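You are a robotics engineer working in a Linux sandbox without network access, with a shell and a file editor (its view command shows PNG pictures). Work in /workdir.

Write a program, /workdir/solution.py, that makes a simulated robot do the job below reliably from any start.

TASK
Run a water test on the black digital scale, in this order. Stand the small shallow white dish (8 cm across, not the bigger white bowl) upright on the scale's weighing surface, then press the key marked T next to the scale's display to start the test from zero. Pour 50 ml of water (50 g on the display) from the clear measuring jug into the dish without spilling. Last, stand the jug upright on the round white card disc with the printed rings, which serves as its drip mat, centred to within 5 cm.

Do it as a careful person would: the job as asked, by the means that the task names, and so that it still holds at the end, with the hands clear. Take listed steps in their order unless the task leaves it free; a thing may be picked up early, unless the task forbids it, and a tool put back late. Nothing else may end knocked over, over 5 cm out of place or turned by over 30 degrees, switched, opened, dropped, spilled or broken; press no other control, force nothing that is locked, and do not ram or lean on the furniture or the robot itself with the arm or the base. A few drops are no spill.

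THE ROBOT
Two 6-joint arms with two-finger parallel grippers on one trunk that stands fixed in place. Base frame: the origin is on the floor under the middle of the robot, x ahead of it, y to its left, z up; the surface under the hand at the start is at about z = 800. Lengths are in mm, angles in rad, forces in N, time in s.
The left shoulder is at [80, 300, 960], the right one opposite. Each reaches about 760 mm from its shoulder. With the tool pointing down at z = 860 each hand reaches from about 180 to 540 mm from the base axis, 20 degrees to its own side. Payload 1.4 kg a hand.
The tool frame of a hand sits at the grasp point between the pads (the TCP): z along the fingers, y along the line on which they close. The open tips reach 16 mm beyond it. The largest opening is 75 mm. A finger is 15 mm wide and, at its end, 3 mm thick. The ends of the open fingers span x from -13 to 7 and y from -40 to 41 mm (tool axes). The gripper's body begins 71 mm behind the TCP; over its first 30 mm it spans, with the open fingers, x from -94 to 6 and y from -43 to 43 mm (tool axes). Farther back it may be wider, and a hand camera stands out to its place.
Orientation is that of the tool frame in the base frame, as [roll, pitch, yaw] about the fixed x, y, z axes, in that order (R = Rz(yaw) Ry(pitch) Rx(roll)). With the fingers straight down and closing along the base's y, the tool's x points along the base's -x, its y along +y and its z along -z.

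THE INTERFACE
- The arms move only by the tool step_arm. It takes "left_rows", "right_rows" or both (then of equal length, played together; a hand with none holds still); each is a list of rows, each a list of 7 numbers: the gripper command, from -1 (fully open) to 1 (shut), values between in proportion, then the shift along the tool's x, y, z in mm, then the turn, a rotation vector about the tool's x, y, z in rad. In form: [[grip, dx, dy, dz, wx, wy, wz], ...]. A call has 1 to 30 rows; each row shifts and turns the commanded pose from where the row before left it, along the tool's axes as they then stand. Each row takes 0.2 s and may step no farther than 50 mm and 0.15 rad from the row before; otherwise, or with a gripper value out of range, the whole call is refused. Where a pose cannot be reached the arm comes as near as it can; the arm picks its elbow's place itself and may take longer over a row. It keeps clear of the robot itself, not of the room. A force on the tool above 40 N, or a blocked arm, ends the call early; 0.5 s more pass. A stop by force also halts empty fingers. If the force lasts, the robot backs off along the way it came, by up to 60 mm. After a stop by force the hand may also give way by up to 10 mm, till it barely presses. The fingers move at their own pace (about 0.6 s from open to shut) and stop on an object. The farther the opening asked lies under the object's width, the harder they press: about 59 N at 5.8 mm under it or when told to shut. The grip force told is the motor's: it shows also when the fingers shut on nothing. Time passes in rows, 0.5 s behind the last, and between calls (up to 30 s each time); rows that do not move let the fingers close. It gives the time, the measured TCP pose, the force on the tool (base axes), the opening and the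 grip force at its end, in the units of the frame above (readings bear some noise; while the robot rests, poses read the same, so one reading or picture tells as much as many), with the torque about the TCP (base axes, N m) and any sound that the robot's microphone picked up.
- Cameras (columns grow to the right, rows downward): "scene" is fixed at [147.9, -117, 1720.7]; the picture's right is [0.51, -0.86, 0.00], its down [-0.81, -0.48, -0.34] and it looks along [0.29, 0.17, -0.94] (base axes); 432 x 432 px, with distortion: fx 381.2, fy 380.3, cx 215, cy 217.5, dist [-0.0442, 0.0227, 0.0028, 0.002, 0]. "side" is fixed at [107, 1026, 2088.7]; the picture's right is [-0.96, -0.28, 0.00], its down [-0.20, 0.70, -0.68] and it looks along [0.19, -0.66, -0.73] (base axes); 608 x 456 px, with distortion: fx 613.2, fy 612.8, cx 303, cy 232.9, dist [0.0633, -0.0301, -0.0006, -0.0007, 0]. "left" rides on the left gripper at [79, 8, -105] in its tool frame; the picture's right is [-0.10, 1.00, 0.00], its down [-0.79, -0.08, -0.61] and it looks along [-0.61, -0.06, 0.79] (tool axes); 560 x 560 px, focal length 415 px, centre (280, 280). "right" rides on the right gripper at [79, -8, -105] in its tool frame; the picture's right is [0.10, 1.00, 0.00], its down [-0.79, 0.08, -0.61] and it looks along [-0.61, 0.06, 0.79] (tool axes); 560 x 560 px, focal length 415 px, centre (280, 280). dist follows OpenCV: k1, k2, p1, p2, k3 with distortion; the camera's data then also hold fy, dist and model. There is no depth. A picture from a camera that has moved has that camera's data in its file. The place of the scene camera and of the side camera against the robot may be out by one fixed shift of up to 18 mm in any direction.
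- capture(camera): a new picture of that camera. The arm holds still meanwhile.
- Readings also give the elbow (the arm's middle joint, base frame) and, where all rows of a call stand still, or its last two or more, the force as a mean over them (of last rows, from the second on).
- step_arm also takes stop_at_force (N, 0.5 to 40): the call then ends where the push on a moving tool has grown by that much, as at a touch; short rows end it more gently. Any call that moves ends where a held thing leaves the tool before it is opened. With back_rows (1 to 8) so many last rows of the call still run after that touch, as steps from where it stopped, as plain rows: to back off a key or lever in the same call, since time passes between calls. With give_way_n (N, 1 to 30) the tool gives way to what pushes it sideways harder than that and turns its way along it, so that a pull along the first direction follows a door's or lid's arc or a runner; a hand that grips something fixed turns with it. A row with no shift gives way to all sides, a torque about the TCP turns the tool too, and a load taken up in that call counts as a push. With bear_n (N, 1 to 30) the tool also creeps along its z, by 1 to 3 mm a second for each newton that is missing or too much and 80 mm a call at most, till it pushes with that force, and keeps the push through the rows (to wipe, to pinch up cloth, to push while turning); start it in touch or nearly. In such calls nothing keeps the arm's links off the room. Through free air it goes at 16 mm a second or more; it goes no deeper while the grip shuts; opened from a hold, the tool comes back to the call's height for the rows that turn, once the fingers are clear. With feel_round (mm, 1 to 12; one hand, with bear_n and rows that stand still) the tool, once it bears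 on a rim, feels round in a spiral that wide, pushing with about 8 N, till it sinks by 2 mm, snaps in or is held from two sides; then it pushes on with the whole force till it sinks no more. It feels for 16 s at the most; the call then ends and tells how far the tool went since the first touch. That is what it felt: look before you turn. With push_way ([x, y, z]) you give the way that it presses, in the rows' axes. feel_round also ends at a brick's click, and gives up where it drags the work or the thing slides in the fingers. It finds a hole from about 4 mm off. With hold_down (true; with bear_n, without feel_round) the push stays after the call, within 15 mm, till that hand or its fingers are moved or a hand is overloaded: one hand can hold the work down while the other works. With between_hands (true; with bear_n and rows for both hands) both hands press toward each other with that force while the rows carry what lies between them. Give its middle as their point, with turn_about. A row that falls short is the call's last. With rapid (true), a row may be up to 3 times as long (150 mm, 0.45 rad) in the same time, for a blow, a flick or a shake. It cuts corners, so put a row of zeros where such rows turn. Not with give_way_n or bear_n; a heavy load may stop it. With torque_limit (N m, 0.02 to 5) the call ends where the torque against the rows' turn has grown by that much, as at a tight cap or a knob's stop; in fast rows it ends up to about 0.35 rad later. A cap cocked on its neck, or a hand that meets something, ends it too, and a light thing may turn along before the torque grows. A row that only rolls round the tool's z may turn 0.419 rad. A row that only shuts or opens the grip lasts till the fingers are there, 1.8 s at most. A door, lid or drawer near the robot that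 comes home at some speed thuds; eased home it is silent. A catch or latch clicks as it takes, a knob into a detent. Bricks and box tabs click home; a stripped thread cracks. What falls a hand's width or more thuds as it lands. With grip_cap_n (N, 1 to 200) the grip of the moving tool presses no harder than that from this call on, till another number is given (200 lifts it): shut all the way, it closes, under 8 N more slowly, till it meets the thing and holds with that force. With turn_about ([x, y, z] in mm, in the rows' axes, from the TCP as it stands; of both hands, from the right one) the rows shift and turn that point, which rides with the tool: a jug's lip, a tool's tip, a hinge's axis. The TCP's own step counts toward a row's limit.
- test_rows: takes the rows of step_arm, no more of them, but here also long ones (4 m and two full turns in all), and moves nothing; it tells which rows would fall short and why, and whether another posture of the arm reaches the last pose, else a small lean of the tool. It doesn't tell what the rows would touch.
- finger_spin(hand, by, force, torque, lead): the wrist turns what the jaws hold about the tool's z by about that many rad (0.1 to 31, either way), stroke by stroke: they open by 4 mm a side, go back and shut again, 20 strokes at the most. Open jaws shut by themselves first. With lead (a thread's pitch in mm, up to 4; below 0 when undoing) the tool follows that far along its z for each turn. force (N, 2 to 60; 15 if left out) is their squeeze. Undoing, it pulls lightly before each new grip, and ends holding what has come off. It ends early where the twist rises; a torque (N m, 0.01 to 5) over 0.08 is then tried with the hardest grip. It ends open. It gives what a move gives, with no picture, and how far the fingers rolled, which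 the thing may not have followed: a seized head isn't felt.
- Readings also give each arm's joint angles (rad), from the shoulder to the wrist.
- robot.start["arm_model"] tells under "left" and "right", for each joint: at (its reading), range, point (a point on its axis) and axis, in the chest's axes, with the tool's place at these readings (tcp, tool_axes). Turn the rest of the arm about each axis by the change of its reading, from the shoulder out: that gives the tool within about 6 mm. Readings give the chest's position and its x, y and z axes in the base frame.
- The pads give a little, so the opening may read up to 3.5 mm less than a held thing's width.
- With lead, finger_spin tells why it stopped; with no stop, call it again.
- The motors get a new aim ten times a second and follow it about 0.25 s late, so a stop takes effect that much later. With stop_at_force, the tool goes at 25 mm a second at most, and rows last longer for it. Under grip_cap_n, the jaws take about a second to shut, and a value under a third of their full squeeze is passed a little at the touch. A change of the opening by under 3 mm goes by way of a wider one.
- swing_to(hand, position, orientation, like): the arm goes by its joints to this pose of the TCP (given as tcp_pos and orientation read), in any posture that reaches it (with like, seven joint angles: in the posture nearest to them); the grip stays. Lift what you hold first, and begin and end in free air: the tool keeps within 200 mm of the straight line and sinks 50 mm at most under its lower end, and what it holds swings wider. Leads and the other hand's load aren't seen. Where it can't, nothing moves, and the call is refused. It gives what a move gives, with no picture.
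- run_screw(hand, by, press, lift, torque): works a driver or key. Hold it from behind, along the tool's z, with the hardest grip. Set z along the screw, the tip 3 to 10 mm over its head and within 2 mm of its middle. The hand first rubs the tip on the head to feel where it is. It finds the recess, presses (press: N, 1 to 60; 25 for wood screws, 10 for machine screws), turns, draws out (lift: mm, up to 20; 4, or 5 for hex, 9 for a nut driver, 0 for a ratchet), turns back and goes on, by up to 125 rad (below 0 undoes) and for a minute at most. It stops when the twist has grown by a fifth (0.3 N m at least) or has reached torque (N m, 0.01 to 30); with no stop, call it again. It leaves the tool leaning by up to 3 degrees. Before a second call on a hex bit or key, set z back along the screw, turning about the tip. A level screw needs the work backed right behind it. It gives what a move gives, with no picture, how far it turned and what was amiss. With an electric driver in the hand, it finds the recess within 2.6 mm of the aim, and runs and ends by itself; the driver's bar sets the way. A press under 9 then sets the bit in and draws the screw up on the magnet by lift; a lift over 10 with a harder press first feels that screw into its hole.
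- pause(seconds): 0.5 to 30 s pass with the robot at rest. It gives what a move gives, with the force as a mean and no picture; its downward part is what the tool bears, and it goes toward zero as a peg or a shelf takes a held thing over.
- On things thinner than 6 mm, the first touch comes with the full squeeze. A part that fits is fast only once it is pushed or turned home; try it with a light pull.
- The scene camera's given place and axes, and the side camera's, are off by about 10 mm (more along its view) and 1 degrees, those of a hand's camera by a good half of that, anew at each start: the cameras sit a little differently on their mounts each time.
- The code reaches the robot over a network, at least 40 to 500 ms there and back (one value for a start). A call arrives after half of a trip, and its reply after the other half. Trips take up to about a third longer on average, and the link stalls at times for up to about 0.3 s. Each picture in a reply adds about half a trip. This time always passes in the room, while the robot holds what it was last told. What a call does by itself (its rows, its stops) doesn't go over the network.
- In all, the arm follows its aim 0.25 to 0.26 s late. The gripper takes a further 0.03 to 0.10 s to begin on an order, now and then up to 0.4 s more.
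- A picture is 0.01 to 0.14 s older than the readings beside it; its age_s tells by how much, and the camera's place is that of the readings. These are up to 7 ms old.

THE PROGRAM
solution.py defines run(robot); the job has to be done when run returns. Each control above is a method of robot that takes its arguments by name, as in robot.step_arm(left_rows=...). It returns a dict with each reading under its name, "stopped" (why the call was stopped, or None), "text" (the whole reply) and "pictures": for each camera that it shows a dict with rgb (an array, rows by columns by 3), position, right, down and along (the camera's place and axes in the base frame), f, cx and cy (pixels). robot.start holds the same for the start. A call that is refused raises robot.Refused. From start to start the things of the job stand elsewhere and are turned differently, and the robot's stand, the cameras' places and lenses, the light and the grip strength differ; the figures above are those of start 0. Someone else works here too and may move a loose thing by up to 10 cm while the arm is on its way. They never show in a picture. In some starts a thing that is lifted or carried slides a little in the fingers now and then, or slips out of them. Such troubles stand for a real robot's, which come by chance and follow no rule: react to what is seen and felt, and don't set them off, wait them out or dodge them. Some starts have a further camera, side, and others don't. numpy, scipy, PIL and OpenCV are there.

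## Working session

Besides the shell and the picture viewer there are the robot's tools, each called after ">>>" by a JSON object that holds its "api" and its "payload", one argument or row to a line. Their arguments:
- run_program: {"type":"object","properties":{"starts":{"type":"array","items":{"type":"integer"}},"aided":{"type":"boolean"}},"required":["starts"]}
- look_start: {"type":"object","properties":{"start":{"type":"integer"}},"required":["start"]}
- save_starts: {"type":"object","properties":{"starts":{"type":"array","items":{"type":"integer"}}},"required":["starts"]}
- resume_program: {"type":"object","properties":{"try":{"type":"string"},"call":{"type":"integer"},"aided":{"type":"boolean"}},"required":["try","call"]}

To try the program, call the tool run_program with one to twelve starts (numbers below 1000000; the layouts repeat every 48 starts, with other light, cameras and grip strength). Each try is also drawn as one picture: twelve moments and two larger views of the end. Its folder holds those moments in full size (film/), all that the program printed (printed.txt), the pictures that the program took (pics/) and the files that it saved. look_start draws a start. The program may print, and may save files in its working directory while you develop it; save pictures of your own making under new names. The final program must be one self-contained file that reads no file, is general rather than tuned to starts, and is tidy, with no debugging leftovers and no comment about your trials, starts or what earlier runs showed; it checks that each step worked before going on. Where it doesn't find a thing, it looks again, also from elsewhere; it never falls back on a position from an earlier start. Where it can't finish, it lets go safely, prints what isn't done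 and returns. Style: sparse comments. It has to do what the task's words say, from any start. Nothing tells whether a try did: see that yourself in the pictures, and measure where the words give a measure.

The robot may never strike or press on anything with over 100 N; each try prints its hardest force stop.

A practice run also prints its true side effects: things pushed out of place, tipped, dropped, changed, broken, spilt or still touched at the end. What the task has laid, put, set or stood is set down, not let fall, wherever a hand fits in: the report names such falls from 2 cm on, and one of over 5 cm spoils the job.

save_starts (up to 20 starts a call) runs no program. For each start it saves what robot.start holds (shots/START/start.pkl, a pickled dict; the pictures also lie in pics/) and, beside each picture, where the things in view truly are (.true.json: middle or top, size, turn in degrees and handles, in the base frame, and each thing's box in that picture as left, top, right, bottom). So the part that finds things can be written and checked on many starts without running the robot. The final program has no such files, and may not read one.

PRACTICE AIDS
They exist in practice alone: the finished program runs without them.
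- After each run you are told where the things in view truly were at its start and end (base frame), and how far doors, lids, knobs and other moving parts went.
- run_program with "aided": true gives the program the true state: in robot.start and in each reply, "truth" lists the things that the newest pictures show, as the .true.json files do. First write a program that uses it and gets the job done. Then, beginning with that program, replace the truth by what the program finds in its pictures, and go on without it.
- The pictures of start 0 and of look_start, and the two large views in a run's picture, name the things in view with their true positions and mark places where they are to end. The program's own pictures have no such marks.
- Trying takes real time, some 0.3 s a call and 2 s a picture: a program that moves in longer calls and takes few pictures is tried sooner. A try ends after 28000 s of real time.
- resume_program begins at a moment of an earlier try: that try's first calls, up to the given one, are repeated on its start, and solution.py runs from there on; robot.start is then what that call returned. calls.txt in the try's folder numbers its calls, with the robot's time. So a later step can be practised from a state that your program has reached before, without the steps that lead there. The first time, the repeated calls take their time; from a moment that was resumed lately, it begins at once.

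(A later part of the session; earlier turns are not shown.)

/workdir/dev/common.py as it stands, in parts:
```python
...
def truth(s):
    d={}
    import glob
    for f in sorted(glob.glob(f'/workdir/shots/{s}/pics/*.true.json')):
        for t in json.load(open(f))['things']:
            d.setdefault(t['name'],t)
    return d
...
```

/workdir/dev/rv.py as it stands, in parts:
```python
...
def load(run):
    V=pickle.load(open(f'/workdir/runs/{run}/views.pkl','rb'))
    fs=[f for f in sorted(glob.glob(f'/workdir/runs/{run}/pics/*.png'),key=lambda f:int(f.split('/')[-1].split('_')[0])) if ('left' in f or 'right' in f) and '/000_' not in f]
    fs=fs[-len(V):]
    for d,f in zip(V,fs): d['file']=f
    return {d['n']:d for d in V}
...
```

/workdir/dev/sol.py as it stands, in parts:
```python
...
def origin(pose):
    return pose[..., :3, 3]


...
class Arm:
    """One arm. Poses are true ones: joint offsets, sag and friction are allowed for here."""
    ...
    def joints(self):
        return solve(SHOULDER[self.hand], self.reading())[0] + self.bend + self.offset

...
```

>>> {"api": "run_program", "payload": {
  "starts": [755,804,853,902]
}}

```text
start 755: the program ran to its end; ended at 389 s after 272 calls; force stops 0; side effects: none; picture: runs/056_start755/film.png
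truly, at the start (base frame, mm): dip dish middle [438.0, 282.0, 815.0], turned 161.0 degrees; kitchen scale pan top [658.0, 40.0, 818.0], turned -90.0 degrees; kitchen scale tare button middle [554.0, -15.0, 819.0], slid to -0.0 (shut 0.0, open 2.0); measuring jug middle [477.0, -268.0, 872.0], turned 117.0 degrees; braiding disc middle [588.0, -258.0, 801.0], turned 107.0 degrees; spray bottle middle [405.0, 525.0, 935.0], turned -180.0 degrees; gift box lid middle [645.0, 255.0, 824.0], turned -86.0 degrees; sponge middle [515.0, 525.0, 816.0]; gift box middle [645.0, 255.0, 815.0], turned -86.0 degrees; spray bottle trigger middle [442.0, 525.0, 1025.0], turned to -0.0 degrees (shut 0.0, open 20.0); silver bangle middle [645.0, 430.0, 804.0], turned -90.0 degrees; resin pendant middle [713.0, 373.0, 803.0], turned -30.0 degrees; copper wire reel middle [740.0, 285.0, 810.0], turned -90.0 degrees; silver ring middle [715.0, 430.0, 803.0], turned -90.0 degrees; kitchen scale middle [640.0, 40.0, 809.0], turned -90.0 degrees; steel bench block middle [645.0, -570.0, 810.0], turned -85.0 degrees
truly, at the end (base frame, mm): dip dish middle [660.0, 37.0, 833.0], turned 123.0 degrees; kitchen scale pan top [658.0, 40.0, 818.0], turned -90.0 degrees; kitchen scale tare button middle [554.0, -15.0, 819.0], slid to -0.0 (shut 0.0, open 2.0); measuring jug middle [582.0, -268.0, 874.0], turned -115.0 degrees; braiding disc middle [588.0, -258.0, 801.0], turned 107.0 degrees; spray bottle trigger middle [442.0, 525.0, 1025.0], turned to -0.0 degrees (shut 0.0, open 20.0); spray bottle middle [405.0, 525.0, 935.0], turned -180.0 degrees
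truly, parts that move: kitchen scale tare button slides from 0 (shut) to 2 (open) mm: -0 at the start, -0 to 1.8 on the way, -0 at the end; spray bottle trigger turns from 0 (shut) to 20 (open) degrees: -0 at the start, -0 to -0 on the way, -0 at the end; tweezer leg turns from 0 (shut) to 8 (open) degrees: -0 at the start, -0 to -0 on the way, -0 at the end; amber bracelet fifth link turns from 0 (shut) to 100 (open) degrees: 0 at the start, 0 to 0 on the way, 0 at the end; dark bracelet fifth link turns from 0 (shut) to 100 (open) degrees: -0 at the start, -0 to -0 on the way, -0 at the end; dark bracelet last link turns from 0 (shut) to 100 (open) degrees: -0 at the start, -0 to -0 on the way, -0 at the end; eye pin bag zip turns from 0 (shut) to 80 (open) degrees: -0 at the start, -0 to -0 on the way, -0 at the end; green bag zip turns from 0 (shut) to 80 (open) degrees: -0 at the start, -0 to -0 on the way, -0 at the end
the display shows 50 g
done

start 804: the program ran to its end; ended at 304 s after 219 calls; force stops 0; side effects: spray tipped; spray was pushed out of place; picture: runs/056_start804/film.png
truly, at the start (base frame, mm): dip dish middle [455.0, 292.0, 815.0], turned 63.0 degrees; kitchen scale pan top [608.0, 40.0, 818.0], turned -90.0 degrees; kitchen scale tare button middle [504.0, -15.0, 819.0], slid to -0.0 (shut 0.0, open 2.0); measuring jug middle [472.0, -183.0, 872.0], turned -93.0 degrees; braiding disc middle [658.0, -218.0, 801.0], turned -27.0 degrees; spray bottle middle [355.0, 525.0, 935.0], turned -180.0 degrees; sponge middle [465.0, 525.0, 816.0]; spray bottle trigger middle [392.0, 525.0, 1025.0], turned to -0.0 degrees (shut 0.0, open 20.0); silver bangle middle [595.0, 430.0, 804.0], turned -90.0 degrees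; polishing cloth middle [679.0, 632.0, 810.0], its own corners [[585.0, 678.0, 811.0], [628.0, 547.0, 803.0], [733.0, 518.0, 808.0], [768.0, 701.0, 804.0]], 62% lying open; silver ring middle [665.0, 430.0, 803.0], turned -90.0 degrees; resin pendant middle [663.0, 373.0, 803.0], turned -30.0 degrees; steel bench block middle [595.0, -570.0, 810.0], turned -85.0 degrees; gift box lid middle [595.0, 255.0, 824.0], turned -86.0 degrees; gift box middle [595.0, 255.0, 815.0], turned -86.0 degrees; kitchen scale middle [590.0, 40.0, 809.0], turned -90.0 degrees
truly, at the end (base frame, mm): dip dish middle [608.0, 37.0, 833.0], turned 7.0 degrees; kitchen scale pan top [608.0, 40.0, 818.0], turned -90.0 degrees; kitchen scale tare button middle [504.0, -15.0, 819.0], slid to -0.0 (shut 0.0, open 2.0); measuring jug middle [652.0, -228.0, 874.0], turned -111.0 degrees; braiding disc middle [658.0, -218.0, 801.0], turned -27.0 degrees; spray bottle middle [304.0, 345.0, 827.0], turned -180.0 degrees; spray bottle trigger middle [341.0, 254.0, 825.0], turned to -0.0 degrees (shut 0.0, open 20.0); sponge middle [465.0, 525.0, 816.0]
truly, parts that move: kitchen scale tare button slides from 0 (shut) to 2 (open) mm: -0 at the start, -0 to 0.8 on the way, -0 at the end; spray bottle trigger turns from 0 (shut) to 20 (open) degrees: -0 at the start, -0 to -0 on the way, -0 at the end; tweezer leg turns from 0 (shut) to 8 (open) degrees: -0 at the start, -0 to -0 on the way, -0 at the end; dark bracelet last link turns from 0 (shut) to 100 (open) degrees: -0 at the start, -0 to -0 on the way, -0 at the end; eye pin bag zip turns from 0 (shut) to 80 (open) degrees: -0 at the start, -0 to -0 on the way, -0 at the end; earring hook turns from 0 (shut) to 80 (open) degrees: 0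 at the start, 0 to 0 on the way, 0 at the end; amber bracelet first link turns from 0 (shut) to 100 (open) degrees: -0 at the start, -0 to -0 on the way, -0 at the end; amber bracelet second link turns from 0 (shut) to 100 (open) degrees: -0 at the start, -0 to -0 on the way, -0 at the end
the display shows 49 g
done

start 853: the program ran to its end; ended at 450 s after 261 calls; force stops 0; side effects: none; picture: runs/056_start853/film.png
truly, at the start (base frame, mm): dip dish middle [405.0, 198.0, 815.0], turned 74.0 degrees; kitchen scale pan top [658.0, 90.0, 818.0], turned -90.0 degrees; kitchen scale tare button middle [554.0, 35.0, 819.0], slid to -0.0 (shut 0.0, open 2.0); measuring jug middle [574.0, -266.0, 872.0], turned 118.0 degrees; braiding disc middle [629.0, -62.0, 801.0], turned -11.0 degrees; gift box lid middle [645.0, 305.0, 824.0], turned -86.0 degrees; gift box middle [645.0, 305.0, 815.0], turned -86.0 degrees; spray bottle middle [405.0, 575.0, 935.0], turned -180.0 degrees; sponge middle [515.0, 575.0, 816.0]; spray bottle trigger middle [442.0, 575.0, 1025.0], turned to -0.0 degrees (shut 0.0, open 20.0); silver bangle middle [645.0, 480.0, 804.0], turned -90.0 degrees; kitchen scale middle [640.0, 90.0, 809.0], turned -90.0 degrees; steel bench block middle [645.0, -520.0, 810.0], turned -85.0 degrees; resin pendant middle [713.0, 423.0, 803.0], turned -30.0 degrees; copper wire reel middle [740.0, 335.0, 810.0], turned -90.0 degrees; silver ring middle [715.0, 480.0, 803.0], turned -90.0 degrees
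truly, at the end (base frame, mm): dip dish middle [646.0, 77.0, 833.0], turned 54.0 degrees; kitchen scale pan top [658.0, 90.0, 818.0], turned -90.0 degrees; kitchen scale tare button middle [554.0, 35.0, 819.0], slid to -0.0 (shut 0.0, open 2.0); measuring jug middle [623.0, -67.0, 874.0], turned -105.0 degrees; braiding disc middle [629.0, -62.0, 801.0], turned -11.0 degrees; spray bottle trigger middle [442.0, 575.0, 1025.0], turned to -0.0 degrees (shut 0.0, open 20.0); spray bottle middle [405.0, 575.0, 935.0], turned -180.0 degrees
truly, parts that move: kitchen scale tare button slides from 0 (shut) to 2 (open) mm: -0 at the start, -0 to 0.3 on the way, -0 at the end; spray bottle trigger turns from 0 (shut) to 20 (open) degrees: -0 at the start, -0 to -0 on the way, -0 at the end; tweezer leg turns from 0 (shut) to 8 (open) degrees: -0 at the start, -0 to -0 on the way, -0 at the end; head pin bag zip turns from 0 (shut) to 80 (open) degrees: -0 at the start, -0 to -0 on the way, -0 at the end; amber bracelet first link turns from 0 (shut) to 100 (open) degrees: -0 at the start, -0 to -0 on the way, -0 at the end; amber bracelet second link turns from 0 (shut) to 100 (open) degrees: -0 at the start, -0 to -0 on the way, -0 at the end; eye pin bag zip turns from 0 (shut) to 80 (open) degrees: -0 at the start, -0 to -0 on the way, -0 at the end; green bag zip turns from 0 (shut) to 80 (open) degrees: -0 at the start, -0 to -0 on the way, -0 at the end
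the dish is not where it was
the display shows 50 g
done

start 902: the program ran to its end; ended at 516 s after 386 calls; force stops 0; side effects: none; picture: runs/056_start902/film.png
truly, at the start (base frame, mm): dip dish middle [527.0, 301.0, 815.0], turned 173.0 degrees; kitchen scale pan top [658.0, 90.0, 818.0], turned -90.0 degrees; kitchen scale tare button middle [554.0, 35.0, 819.0], slid to -0.0 (shut 0.0, open 2.0); measuring jug middle [521.0, -178.0, 872.0], turned 56.0 degrees; braiding disc middle [723.0, -172.0, 801.0], turned 89.0 degrees; spray bottle middle [405.0, 575.0, 935.0], turned -180.0 degrees; spray bottle trigger middle [442.0, 575.0, 1025.0], turned to -0.0 degrees (shut 0.0, open 20.0); sponge middle [515.0, 575.0, 816.0]; steel bench block middle [645.0, -520.0, 810.0], turned -85.0 degrees; silver bangle middle [645.0, 480.0, 804.0], turned -90.0 degrees; gift box lid middle [645.0, 305.0, 824.0], turned -86.0 degrees
truly, at the end (base frame, mm): dip dish middle [639.0, 86.0, 833.0], turned 133.0 degrees; kitchen scale pan top [658.0, 90.0, 818.0], turned -90.0 degrees; kitchen scale tare button middle [554.0, 35.0, 819.0], slid to -0.0 (shut 0.0, open 2.0); measuring jug middle [719.0, -181.0, 874.0], turned -108.0 degrees; braiding disc middle [723.0, -172.0, 801.0], turned 89.0 degrees; spray bottle trigger middle [442.0, 575.0, 1025.0], turned to -0.0 degrees (shut 0.0, open 20.0); spray bottle middle [405.0, 575.0, 935.0], turned -180.0 degrees
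truly, parts that move: kitchen scale tare button slides from 0 (shut) to 2 (open) mm: -0 at the start, -0 to 2 on the way, -0 at the end; spray bottle trigger turns from 0 (shut) to 20 (open) degrees: -0 at the start, -0 to -0 on the way, -0 at the end; tweezer leg turns from 0 (shut) to 8 (open) degrees: -0 at the start, -0 to -0 on the way, -0 at the end; head pin bag zip turns from 0 (shut) to 80 (open) degrees: -0 at the start, -0 to -0 on the way, -0 at the end; amber bracelet first link turns from 0 (shut) to 100 (open) degrees: -0 at the start, -0 to -0 on the way, -0 at the end; eye pin bag zip turns from 0 (shut) to 80 (open) degrees: -0 at the start, -0 to -0 on the way, -0 at the end; dark bracelet last link turns from 0 (shut) to 100 (open) degrees: -0 at the start, -0 to -0 on the way, -0 at the end; green bag zip turns from 0 (shut) to 80 (open) degrees: -0 at the start, -0 to -0 on the way, -0 at the end
the scale is not where it was
the dish is no longer where it was put
the display shows 50 g
done
```

View /workdir/runs/056_start804/film.png

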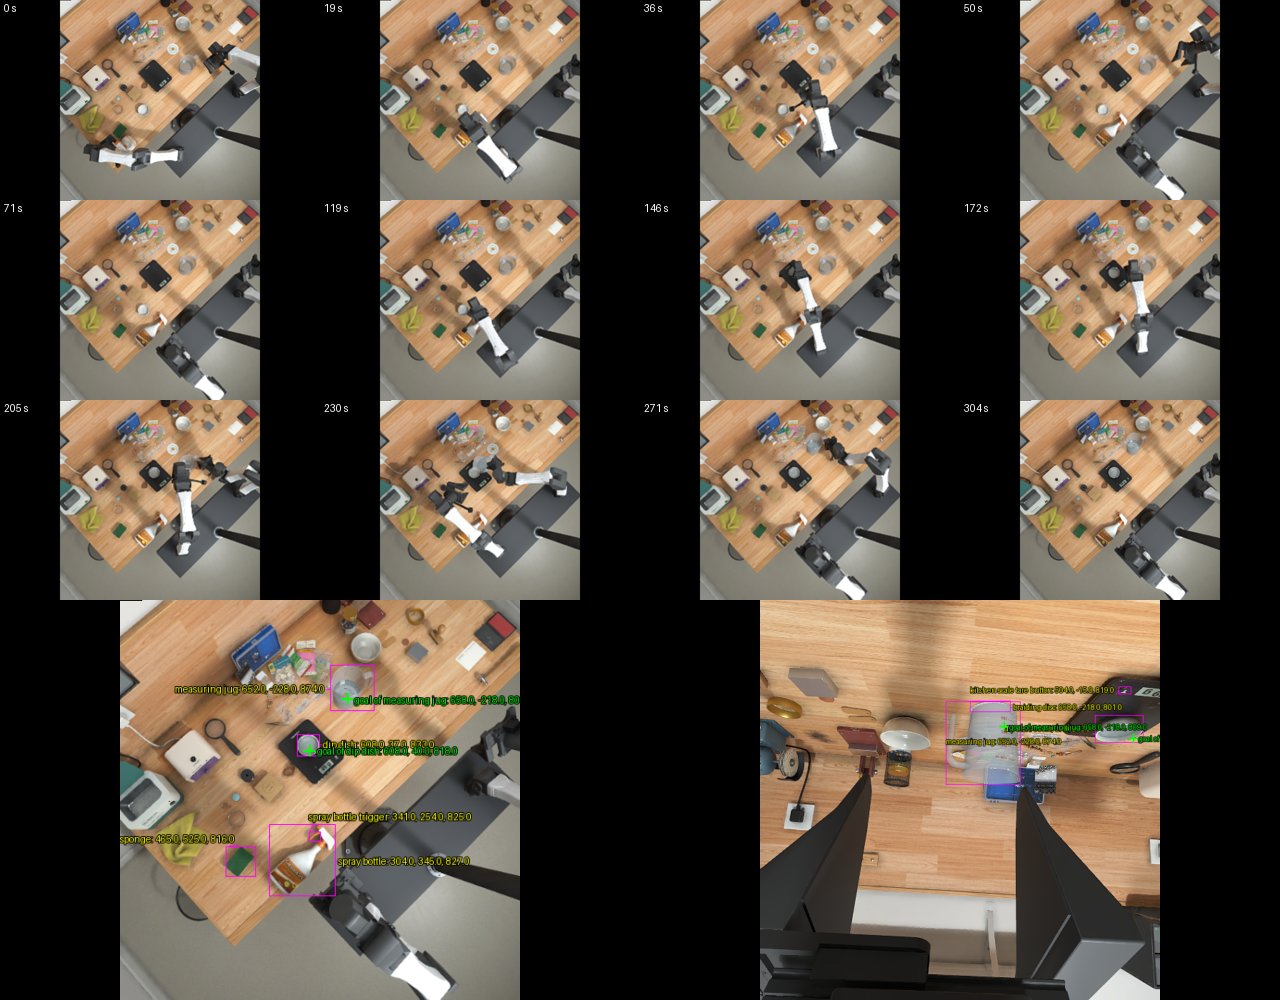

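```bash
cd /workdir/dev; python - <<'E'
import numpy as np,sol,common,json,glob
from sol import *
np.set_printoptions(suppress=True,precision=0,linewidth=170)
class Rb: start=common.load(36)
a=Arm(Rb,'left');print(origin(a.aim),a.joints,a.aim[:3,:3].round(2).tolist())
for n in range(48):
    Rb.start=common.load(n);a=Arm(Rb,'left');T=common.truth(n);c=T['kitchen scale pan']['top'];b=np.array([c[0]-253,c[1]+485])
    print(n,origin(a.aim),b,round(a.joints[0]),end=' | ' if n%3<2 else '\n')
E
head -12 ../runs/056_start804/calls.txt; grep -n "^36 " o1
```

```text
[398. 297. 886.] [-0. 27. 93. 60.  1.  0.] [[-1.0, 0.01, 0.01], [0.01, 1.0, -0.01], [-0.01, -0.01, -1.0]]
0 [397. 300. 884.] [405. 525.] 0 | 1 [398. 303. 885.] [405. 575.] 0 | 2 [239. 498. 986.] [355. 575.] 41
3 [398. 299. 885.] [355. 525.] 0 | 4 [397. 299. 885.] [405. 525.] 0 | 5 [396. 301. 885.] [355. 625.] 0
6 [396. 300. 887.] [405. 525.] 0 | 7 [398. 303. 885.] [455. 475.] 0 | 8 [398. 299. 885.] [355. 575.] 0
9 [398. 299. 885.] [355. 575.] 0 | 10 [396. 301. 887.] [405. 525.] 0 | 11 [399. 301. 885.] [355. 575.] 0
12 [398. 300. 885.] [405. 525.] 0 | 13 [252. 483. 885.] [455. 575.] 37 | 14 [397. 302. 886.] [405. 525.] 0
15 [224. 507. 889.] [405. 625.] 45 | 16 [219. 511. 887.] [405. 625.] 46 | 17 [398. 300. 885.] [405. 425.] 0
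18 [396. 301. 897.] [455. 475.] 0 | 19 [397. 300. 888.] [355. 525.] 0 | 20 [398. 303. 885.] [405. 525.] 0
21 [394. 300. 892.] [405. 525.] 0 | 22 [248. 487. 883.] [455. 575.] 39 | 23 [398. 298. 886.] [455. 675.] 0
24 [398. 300. 887.] [405. 525.] 0 | 25 [394. 301. 889.] [405. 575.] 0 | 26 [397. 299. 887.] [405. 525.] 0
27 [397. 300. 884.] [305. 575.] 0 | 28 [400. 299. 888.] [405. 525.] 0 | 29 [397. 302. 885.] [405. 525.] 0
30 [399. 299. 886.] [355. 575.] 0 | 31 [242. 497. 895.] [405. 575.] 41 | 32 [398. 299. 884.] [405. 525.] 0
33 [225. 505. 884.] [355. 625.] 44 | 34 [399. 299. 888.] [405. 525.] 0 | 35 [398. 302. 886.] [405. 525.] 0
36 [398. 297. 886.] [355. 525.] 0 | 37 [400. 298. 885.] [405. 575.] 0 | 38 [246. 491. 885.] [405. 575.] 40
39 [288. 571. 887.] [505. 625.] 45 | 40 [398. 303. 885.] [355. 525.] 0 | 41 [399. 301. 886.] [355. 575.] 0
42 [397. 297. 885.] [355. 625.] 0 | 43 [397. 301. 886.] [355. 575.] 0 | 44 [252. 478. 980.] [405. 525.] 37
45 [396. 299. 885.] [355. 625.] 0 | 46 [398. 303. 885.] [405. 425.] 0 | 47 [393. 300. 889.] [455. 475.] 0
1 3.2 s step_arm
2 6.3 s step_arm
3 9.9 s step_arm
4 13.0 s step_arm
5 16.0 s step_arm
6 18.7 s step_arm
7 19.7 s step_arm
8 19.8 s capture
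9 22.1 s step_arm
10 23.2 s step_arm
11 23.3 s capture
12 25.6 s step_arm
13:36 done r sh 0 t 309 cpu 6 dish [0. 0.] off 4 room:-2rel aim:-2rel table:4gra trunk:9gra arms:179pou clutter:66car things:6car lag:-44car heldclut:20car v:-13car z:-41car jug:16car
```

```bash
cd /workdir; ls; ls runs | tail -12; ls runs/056_start804 runs/056_start804/pics | head -40; head -20 runs/056_start804/calls.txt
```

```text
dev
pics
runs
shots
solution.py
start0
051_start509
052_start16
053_start16
054_start0
055_start558
055_start607
055_start656
055_start706
056_start755
056_start804
056_start853
056_start902
runs/056_start804:
calls.txt
film
film.png
pics
printed.txt
solution.py

runs/056_start804/pics:
000_left.json
000_left.png
000_right.json
000_right.png
000_scene.json
000_scene.png
000_side.json
000_side.png
011_left.json
011_left.png
014_left.json
014_left.png
018_left.json
018_left.png
021_left.json
021_left.png
025_left.json
025_left.png
029_left.json
029_left.png
032_left.json
032_left.png
037_right.json
037_right.png
041_right.json
041_right.png
044_right.json
044_right.png
048_right.json
048_right.png
051_right.json
1 3.2 s step_arm
2 6.3 s step_arm
3 9.9 s step_arm
4 13.0 s step_arm
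5 16.0 s step_arm
6 18.7 s step_arm
7 19.7 s step_arm
8 19.8 s capture
9 22.1 s step_arm
10 23.2 s step_arm
11 23.3 s capture
12 25.6 s step_arm
13 26.6 s step_arm
14 26.7 s capture
15 28.9 s step_arm
16 29.9 s step_arm
17 30.0 s capture
18 31.3 s step_arm
19 32.3 s step_arm
20 32.5 s capture
```

```bash
cd /workdir; wc -l dev/parts/*.py; cat dev/parts/g_job.py
```

```text
  120 dev/parts/a_geometry.py
  246 dev/parts/b_arm.py
  184 dev/parts/c_view.py
  290 dev/parts/d_things.py
   50 dev/parts/e_bench.py
  299 dev/parts/f_robot.py
  357 dev/parts/g_job.py
 1546 total


# ---------------------------------------------------------------- the job

TARGET = 50  # g
HANDLE_GRIPS = {hand: shift(Jug.HANDLE, 3 * side, 84) @ pointing(-90 * side, 14) for hand, side in SIDE.items()}
TILTS = np.array([0, 15, 30, 42, 52, 62])
GRAMS_A_DEGREE = 20
STEPS = {"prepare": "finding the things", "place_dish": "standing the dish on the scale", "tare": "pressing T",
         "pour": "pouring 50 g", "stand_jug": "standing the jug on its mat", "review": "the final check"}


def pouring_pose(spot, azimuth, tilt):
    """Jug pose with the spout toward `azimuth`; the lip is over `spot` from 40 degrees of tilt on."""
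    pose = turn(Z, np.asarray(azimuth) + 180) @ shift(55 * np.clip(1 - tilt / 40, 0, 1)) @ turn(Y, -tilt)
    pose = shift(*np.moveaxis(spot, -1, 0)) @ pose @ shift(*-Jug.LIP)
    pose[..., 2, 3] += spot[..., 2] + 13 - apply(pose, (-Jug.foot, 0, 0))[..., 2]
    return pose


def draining_time(head, grams):
    """Seconds till so many grams have run out. `head` grams stand above the lip, which acts as a weir."""
    return 63 * (max(head - grams, 0.01) ** -0.5 - max(head, 1) ** -0.5) if grams > 0 else 0.0


class Job(Worker):
    def __init__(self, robot):
        super().__init__(robot)
        self.display = self.watcher = self.pourer = self.dish_goal = None
        self.grams, self.dry_tilt, self.cycles = 0, 40, []
        self.steps = list(STEPS)

    def prepare(self):
        for arm in self.arms.values():
            if arm is self.left and arm.joints[0] > 5:
                x, y, _ = origin(arm.aim)
                arm.line(shift(max(260 - x, 0), arm.shoulder[Y] - y) @ arm.aim)
            arm.line(*[arm.raised(arm.aim, z) for z in np.linspace(arm.aim[2, 3], 1040, 7)[1:]])
            arm.follow(arm.sweep(arm.aim, forward(arm.shoulder, PARK)))
        for thing in self.survey(calibrate=True):
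            self.locate(self.nearest(thing), thing, 3)
            self.park(self.nearest(thing))

    # dish

    def plan_pour(self, arm, centre):
        """Rating, lip position and spout direction for pouring into a dish standing at `centre`."""
        across, short = grid(np.arange(30, 61, 2.5), range(0, 17, 4))
        azimuth, grip = heading(centre - arm.shoulder) - SIDE[arm.hand] * across, HANDLE_GRIPS[arm.hand]
        spots = centre + apply(turn(Z, azimuth), (1, 0, 0)) * (9 - short[:, None])
        tools = np.stack([pouring_pose(spots, azimuth, tilt) @ grip for tilt in TILTS[2:]])
        strain = np.maximum(arm.sag(tools[1], self.jug, grip) - SAFE_SAG, 0)
        rating = 1.5 * np.minimum(arm.room(tools).min(0), 7) - short / 2 - strain + across / 30
        return max(zip(rating, spots, azimuth), key=lambda plan: plan[0])

    def plan_dish(self):
        """The arm that is to pour, and a place as near the pan's middle as it can pour."""
        spots = apply(self.scale.pose @ shift(*Scale.PAN), grid(*[range(-18, 19, 6)] * 2, [0]).T)
        middle = apply(self.scale.pose, Scale.PAN)

        def rating(plan):
            arm, spot = plan
            return self.plan_pour(arm, spot)[0] - norm(spot - middle) / 5 + 12 * (arm is self.nearest(self.disc))

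        return max(itertools.product(self.arms.values(), spots), key=rating)

    def dish_in_place(self, tolerance):
        """Near the pan's middle, and within the pouring arm's reach while that is needed."""
        dish = origin(self.dish.pose)
        if not self.pourer or norm(dish - apply(self.scale.pose, Scale.PAN)) > tolerance:
            return False
        here, there = (self.plan_pour(self.pourer, place)[0] for place in (dish, self.dish_goal))
        return self.grams > 0 or norm(dish - self.dish_goal) < 15 or here > there - 1

    def dish_landing(self):
        """Dish pose at its goal, leaning back on its foot no more than the arm's reach demands."""
        arm, spot = self.left, self.dish_goal
        yaw, lean = grid(range(-15, 16, 15), range(0, 33, 2))
        poses = shift(*spot) @ turn(Z, heading(spot - arm.shoulder) + yaw)
        poses = poses @ shift(-Dish.foot) @ turn(Y, -lean) @ shift(Dish.foot)
        return poses[np.argmax(10 * np.minimum(arm.room(shift(z=22) @ poses @ arm.grip), 2) - lean - np.abs(yaw) / 15)]

    def place_dish(self):
        arm = self.left
        self.park(self.right)
        for _ in range(3):
            self.locate(arm, self.dish)
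            if self.dish_in_place(35):
                self.dish_goal = origin(self.dish.pose)
                return
            dish = origin(self.dish.pose)
            down, yaw = grid(range(Dish.WALL, 45, -6), range(-60, 61, 15))
            grips = shift(-38, 0, 25) @ pointing(0, down, 90)
            poses = self.dish.pose @ turn(Z, heading(dish - arm.shoulder) + yaw - facing(self.dish.pose))
            choice = best(self.rate_grip(arm, self.dish, poses, grips) + down / 2 - np.abs(yaw) / 20, "take the dish")
            self.dish.pose = poses[choice]
            self.pourer, self.dish_goal = self.plan_dish()
            self.grasp(arm, self.dish, grips[choice], arm)
            arm.grip = grips[0]  # the pads turn the dish until its wall lies flat between them
            self.carry(arm, shift(z=18) @ self.dish_landing())
            arm.settle(2, 2)
            self.measure_grip(arm, arm.look())
            self.set_down(arm, self.dish_landing())
        raise Failure("the dish does not stay on the pan")

    # display

    def watch(self, arm, *others):
        """Points a hand's camera at the display, the dish and any other points."""
        self.watcher, arm.opening = arm, FULL_GAP
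        window = apply(self.scale.pose, Scale.WINDOW[::4, 0])
        points = np.vstack([window, apply(self.dish.pose, Dish.RIM[::8, 0]), *others])
        poses, rating = self.viewpoints(arm, points, 330 if others else 260, self.things)
        sight = origin(poses @ arm.mount) - window.mean(0)
        rating += np.minimum(sight[:, Z] / norm(sight, axis=1) ** 2 * 4000, 10)
        pixels = arm.view.lens(apply(inv(poses @ arm.mount), window))
        rating[np.any((pixels < 20) | (pixels > [540, 200]), (1, 2))] -= 20
        self.travel_to_best(arm, poses, rating, "watch the display")
        view = arm.look()
        self.display, score = self.scale.search([view], origin(self.scale.pose), (16, 16), self.resting)
        if score < self.scale.least:
            self.locate(arm, self.scale, 2)
            raise Failure("the scale is not where it was")
        return view

    def check_dish(self, view):
        if not self.spot(self.dish, [view], 40) or not self.dish_in_place(44):
            self.steps[:0] = ["place_dish"] if self.grams else ["place_dish", "tare"]
            raise Failure("the dish is no longer where it was put")

    def weigh(self, low=0, high=999):
        for _ in range(4):
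            view = self.watcher.look(0)
            self.display = self.scale.refine([view], self.display, self.scale.slides, [(0.7, 0.3)])[0]
            grams = self.scale.read(view, self.display)
            if grams is not None and low <= grams <= high:
                return grams
        raise Failure("the display cannot be read")

    def weigh_thrice(self):
        return sorted(self.weigh() for _ in range(3))[1]

    def tare(self):
        arm = self.left
        self.watch(arm)
        for depth in (9, 12, 15):
            self.scale.pose = self.display
            key = apply(self.scale.pose, Scale.KEY)
            azimuth, down = grid(heading(key - arm.shoulder) + np.arange(-30, 31, 10), range(70, 35, -8))
            touches = shift(*key) @ pointing(azimuth, down) @ shift(z=-TIP)
            arm.opening = 0
            rating = merit(arm.room(shift(z=60) @ touches), self.clearance(arm, touches, [self.scale]))
            touch = touches[best(rating + down / 8, "reach the T key")]
            self.travel(arm, shift(z=60) @ touch)
            arm.line(shift(z=9) @ touch, pace=12)
            arm.settle()
            for height in range(3, -depth - 1, -3):
                arm.line(shift(z=height) @ touch)
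                if "click" in arm.reply["text"]:
                    break
            arm.line(shift(z=60) @ touch, pace=15)
            self.watch(arm)
            if self.weigh_thrice() == 0:
                return
        raise Failure("the display does not go to zero")

    # jug

    def resting_places(self, arm):
        """Jug poses on free wood from which an arm can take the handle, with their ratings."""
        side, grip = SIDE[arm.hand], HANDLE_GRIPS[arm.hand]
        x, y, yaw = grid(range(400, 681, 20), range(60, 421, 20), range(50, 111, 15))
        spots = shift(x, y * side, TABLE)
        spots = spots @ turn(Z, heading(origin(spots) - arm.shoulder) + yaw * side)
        spots = spots[(x > self.bench.front + 75) & (arm.room(spots @ grip) > 2)]
        gaps = self.bench.distance(apply(spots, self.jug.hull() * [1, 1, 0]), [self.jug]).min(1)
        spots, gaps = spots[gaps > 10], gaps[gaps > 10]
        detour = norm(origin(spots) - origin(self.scale.pose), axis=1)
        return spots, self.rate_grip(arm, self.jug, spots, grip) + np.minimum(gaps, 30) / 5 - detour / 60

    def shift_jug(self, arm, spots, rating):
        """Carries the jug by its rim to the best of the spots, or turns it part of the way."""
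        start = self.jug.pose
        rating = rating - norm(origin(spots) - origin(start), axis=1) / 40
        spots, rating = (values[np.argsort(-rating)[:80]] for values in (spots, rating))
        around, side, down = grid([*range(45, 140, 15), *range(-135, -40, 15)], (90, -90), (80, 70, 60, 50))
        grips = turn(Z, around) @ shift(Jug.radius - 2, 0, 128) @ pointing(side, down)
        taking = self.rate_grip(arm, self.jug, start, grips) + down / 10 - 10 * (down < 60)
        grips, taking = grips[taking > -np.inf], taking[taking > -np.inf]
        best(taking, "take the jug by its rim")
        yaw = facing(start)
        for share in (1, 0.6, 0.3):
            turns = np.add.outer([0, 360, -360], wrap(facing(spots) - yaw)).ravel() * share
            goals = shift(*np.tile(origin(spots), (3, 1)).T) @ turn(Z, yaw + turns)
            total = np.tile(rating, 3)[:, None] + taking - np.abs(turns)[:, None] / 40
            for part in np.linspace(0, 1, 7):
                way = shift(*(origin(start) + (origin(goals) - origin(start)) * part + [0, 0, 25]).T)
                total[arm.room((way @ turn(Z, yaw + turns * part))[:, None] @ grips) < 3] = -np.inf
            total[np.abs(turns) > 178] = -np.inf
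            order = np.argsort(-total, axis=None)[:300]
            goal, grip = np.unravel_index(order, total.shape)
            total = total[goal, grip] + self.rate_grip(arm, self.jug, goals[goal], grips[grip])
            if total.max() > -np.inf:
                break
        choice = best(total, "move the jug")
        self.grasp(arm, self.jug, grips[grip[choice]], self.other(arm))
        self.set_down(arm, goals[goal[choice]])

    def take_jug(self, arm):
        """Takes the jug by its handle, first standing it where that can be done."""
        self.withdraw()
        grip, places = HANDLE_GRIPS[arm.hand], self.resting_places(arm)
        for _ in range(5):
            nearest = self.nearest(self.jug)
            self.park(self.other(nearest))
            self.locate(nearest, self.jug, 2)
            if nearest is arm and self.rate_grip(arm, self.jug, self.jug.pose, grip) > 9:
                return self.grasp(arm, self.jug, grip, self.other(arm))
            self.shift_jug(nearest, *places)
        raise Failure("the jug's handle stays out of reach")

    def pour(self):
        arm, watcher = self.pourer, self.other(self.pourer)

        def tip(*tilts):
            arm.follow([pouring_pose(spot, azimuth, tilt) @ arm.grip for tilt in tilts])

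        self.take_jug(arm)
        _, spot, azimuth = self.plan_pour(arm, origin(self.dish.pose))
        poses = [pouring_pose(spot, azimuth, tilt) for tilt in TILTS]
        arm.planned = list(np.array([*straight([self.jug.pose, poses[0]], 60, 20), *poses]) @ arm.grip)
        self.check_dish(self.watch(watcher, apply(poses[3], self.jug.hull()[12::2])))
        arm.planned = []
        self.carry(arm, shift(z=10) @ pouring_pose(spot, azimuth, 33))
        self.check_dish(watcher.look(0))
        self.measure_grip(arm, watcher.view)
        _, spot, azimuth = self.plan_pour(arm, origin(self.dish.pose))
        arm.line(pouring_pose(spot, azimuth, 39) @ arm.grip, pace=4)
        arm.settle(2, 2)
        self.measure_grip(arm, watcher.look(0))
        try:
            self.grams = self.weigh(0, self.grams + 60)
            for _ in range(3):
                if self.grams < TARGET - 2:
                    self.dose(tip)
                    arm.hold(8)
                    self.grams = self.weigh_thrice()
        finally:
            if arm.weight == self.jug.weight:
                tip(*np.linspace(self.dry_tilt - 3, 36, 5))

    def dose(self, tip):
        """Keeps a steady stream going, since a trickle scatters, and tips the jug back in time."""
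        arm, tilt, start = self.pourer, self.dry_tilt, self.grams
        pace = 1.0 if start < 25 else 0.5
        tip(tilt - 2, tilt - 1, tilt)
        while self.grams < start + 2:
            tilt, clock = tilt + pace, arm.reply["clock"]
            if tilt > TILTS[-1] + 4:
                raise Failure("no water reaches the dish")
            tip(tilt)
            self.cycles.append(arm.reply["clock"] - clock)
            self.grams = self.weigh(start - 2, start + 40)
        period = max(0.6 * (np.median(self.cycles) - 0.7), 0.1)  # s from picture to picture
        lag, needed = 0.7 + period, 1 + int(np.ceil(0.8 / period))
        head, readings = 22 * pace, [self.grams]
        for _ in range(300):
            self.dry_tilt, missing = tilt - 3, TARGET - self.grams
            wait = draining_time(head, missing) - lag
            if wait < period:
                return tip(*[tilt] * round(max(wait, 0) / 0.2), tilt - 3, tilt - 6)
            wanted = min(missing + 16, 40)
            if draining_time(wanted, missing) < lag + 1 + 2 * period:
                wanted = missing + 8
            if len(readings) >= needed and head < wanted - 7 and tilt < TILTS[-1] + 4:
                tilt += (wanted - head) / GRAMS_A_DEGREE
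                tip(tilt)
                head, readings = wanted, []
            last, self.grams = self.grams, self.weigh(self.grams - 2, self.grams + 40)
            head, readings = head - (self.grams - last), readings[2 - 2 * needed:] + [self.grams]
            if len(readings) >= needed:
                rate = max(np.polyfit(period * np.arange(len(readings)), readings, 1)[0], 0)
                head = 10 * rate ** (2 / 3) - (readings[-1] - readings[0]) / 2
        raise Failure("the jug gives no more water")

    def disc_places(self, arm):
        """Jug poses on the disc that can be reached with the handle held, with their ratings."""
        disc, grip = origin(self.disc.pose), HANDLE_GRIPS[arm.hand]
        off, yaw = grid((0, -7, 7, -14, 14, -21, 21, -30), SIDE[arm.hand] * np.arange(40, 151, 10))
        spots = shift(*disc) @ turn(Z, heading(disc - arm.shoulder)) @ shift(off, 0, self.disc.height)
        spots = spots @ turn(Z, yaw) @ shift(-4)
        gaps = self.bench.distance(apply(spots, self.jug.hull()), [self.jug, self.disc]).min(1)
        turns = np.abs(wrap(facing(spots) - facing(self.jug.pose)))
        return spots, self.rate_grip(arm, self.jug, spots, grip) + np.minimum(gaps, 12) - np.abs(off) / 1.2 - turns / 40

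    def stand_jug(self):
        arm = self.nearest(self.disc)
        if not arm.held:
            self.take_jug(arm)
        self.park(self.other(arm))
        spots, rating = self.disc_places(arm)
        self.set_down(arm, spots[best(rating, "stand the jug on the disc")])
        views = self.locate(arm, self.jug, 2)
        if not self.glimpse_disc(views) and not self.glimpse_disc(self.inspect(arm, self.jug, 4)):
            self.survey()
        if norm((apply(self.jug.pose, [(0, 0, 0), (15, 0, 0)]) - origin(self.disc.pose))[:, :2], axis=1).max() > 42:
            raise Failure("the jug is not on the disc")

    def glimpse_disc(self, views):
        pose, score = max(map(self.disc.glimpse, views), key=lambda match: match[1])
        if score > 0.42 and norm(origin(pose) - origin(self.disc.pose)) > 25:
            self.disc.pose = pose
        return score > 0.42

    def review(self):
        self.withdraw()
        self.check_dish(self.watch(self.left))
        self.grams = self.weigh_thrice()

    def let_go(self):
        """Sets down whatever a hand still holds and opens it."""
        for arm in self.arms.values():
            arm.planned = []
        for arm in self.arms.values():
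            if not arm.held:
                continue
            if arm.gap < 1.5 or not arm.lifted:
                self.release(arm)
            else:
                self.park(self.other(arm))
                self.set_down(arm, arm.taken_from)

    def work(self):
        self.let_go()
        while self.steps:
            getattr(self, self.steps[0])()
            self.steps.pop(0)

    def withdraw(self):
        self.let_go()
        for arm in self.arms.values():
            self.park(arm)


def run(robot):
    job = Job(robot)
    for stage, tries in ((job.work, 10), (job.withdraw, 3)):
        for _ in range(tries):
            try:
                stage()
                break
            except Exception as trouble:
                print(trouble)
    if abs(job.grams - TARGET) > 4 and "pour" not in job.steps:
        job.steps.append("pour")
    print(f"the display shows {job.grams} g")
    print("not done: " + ", ".join(STEPS[step] for step in job.steps) if job.steps else "done")
```

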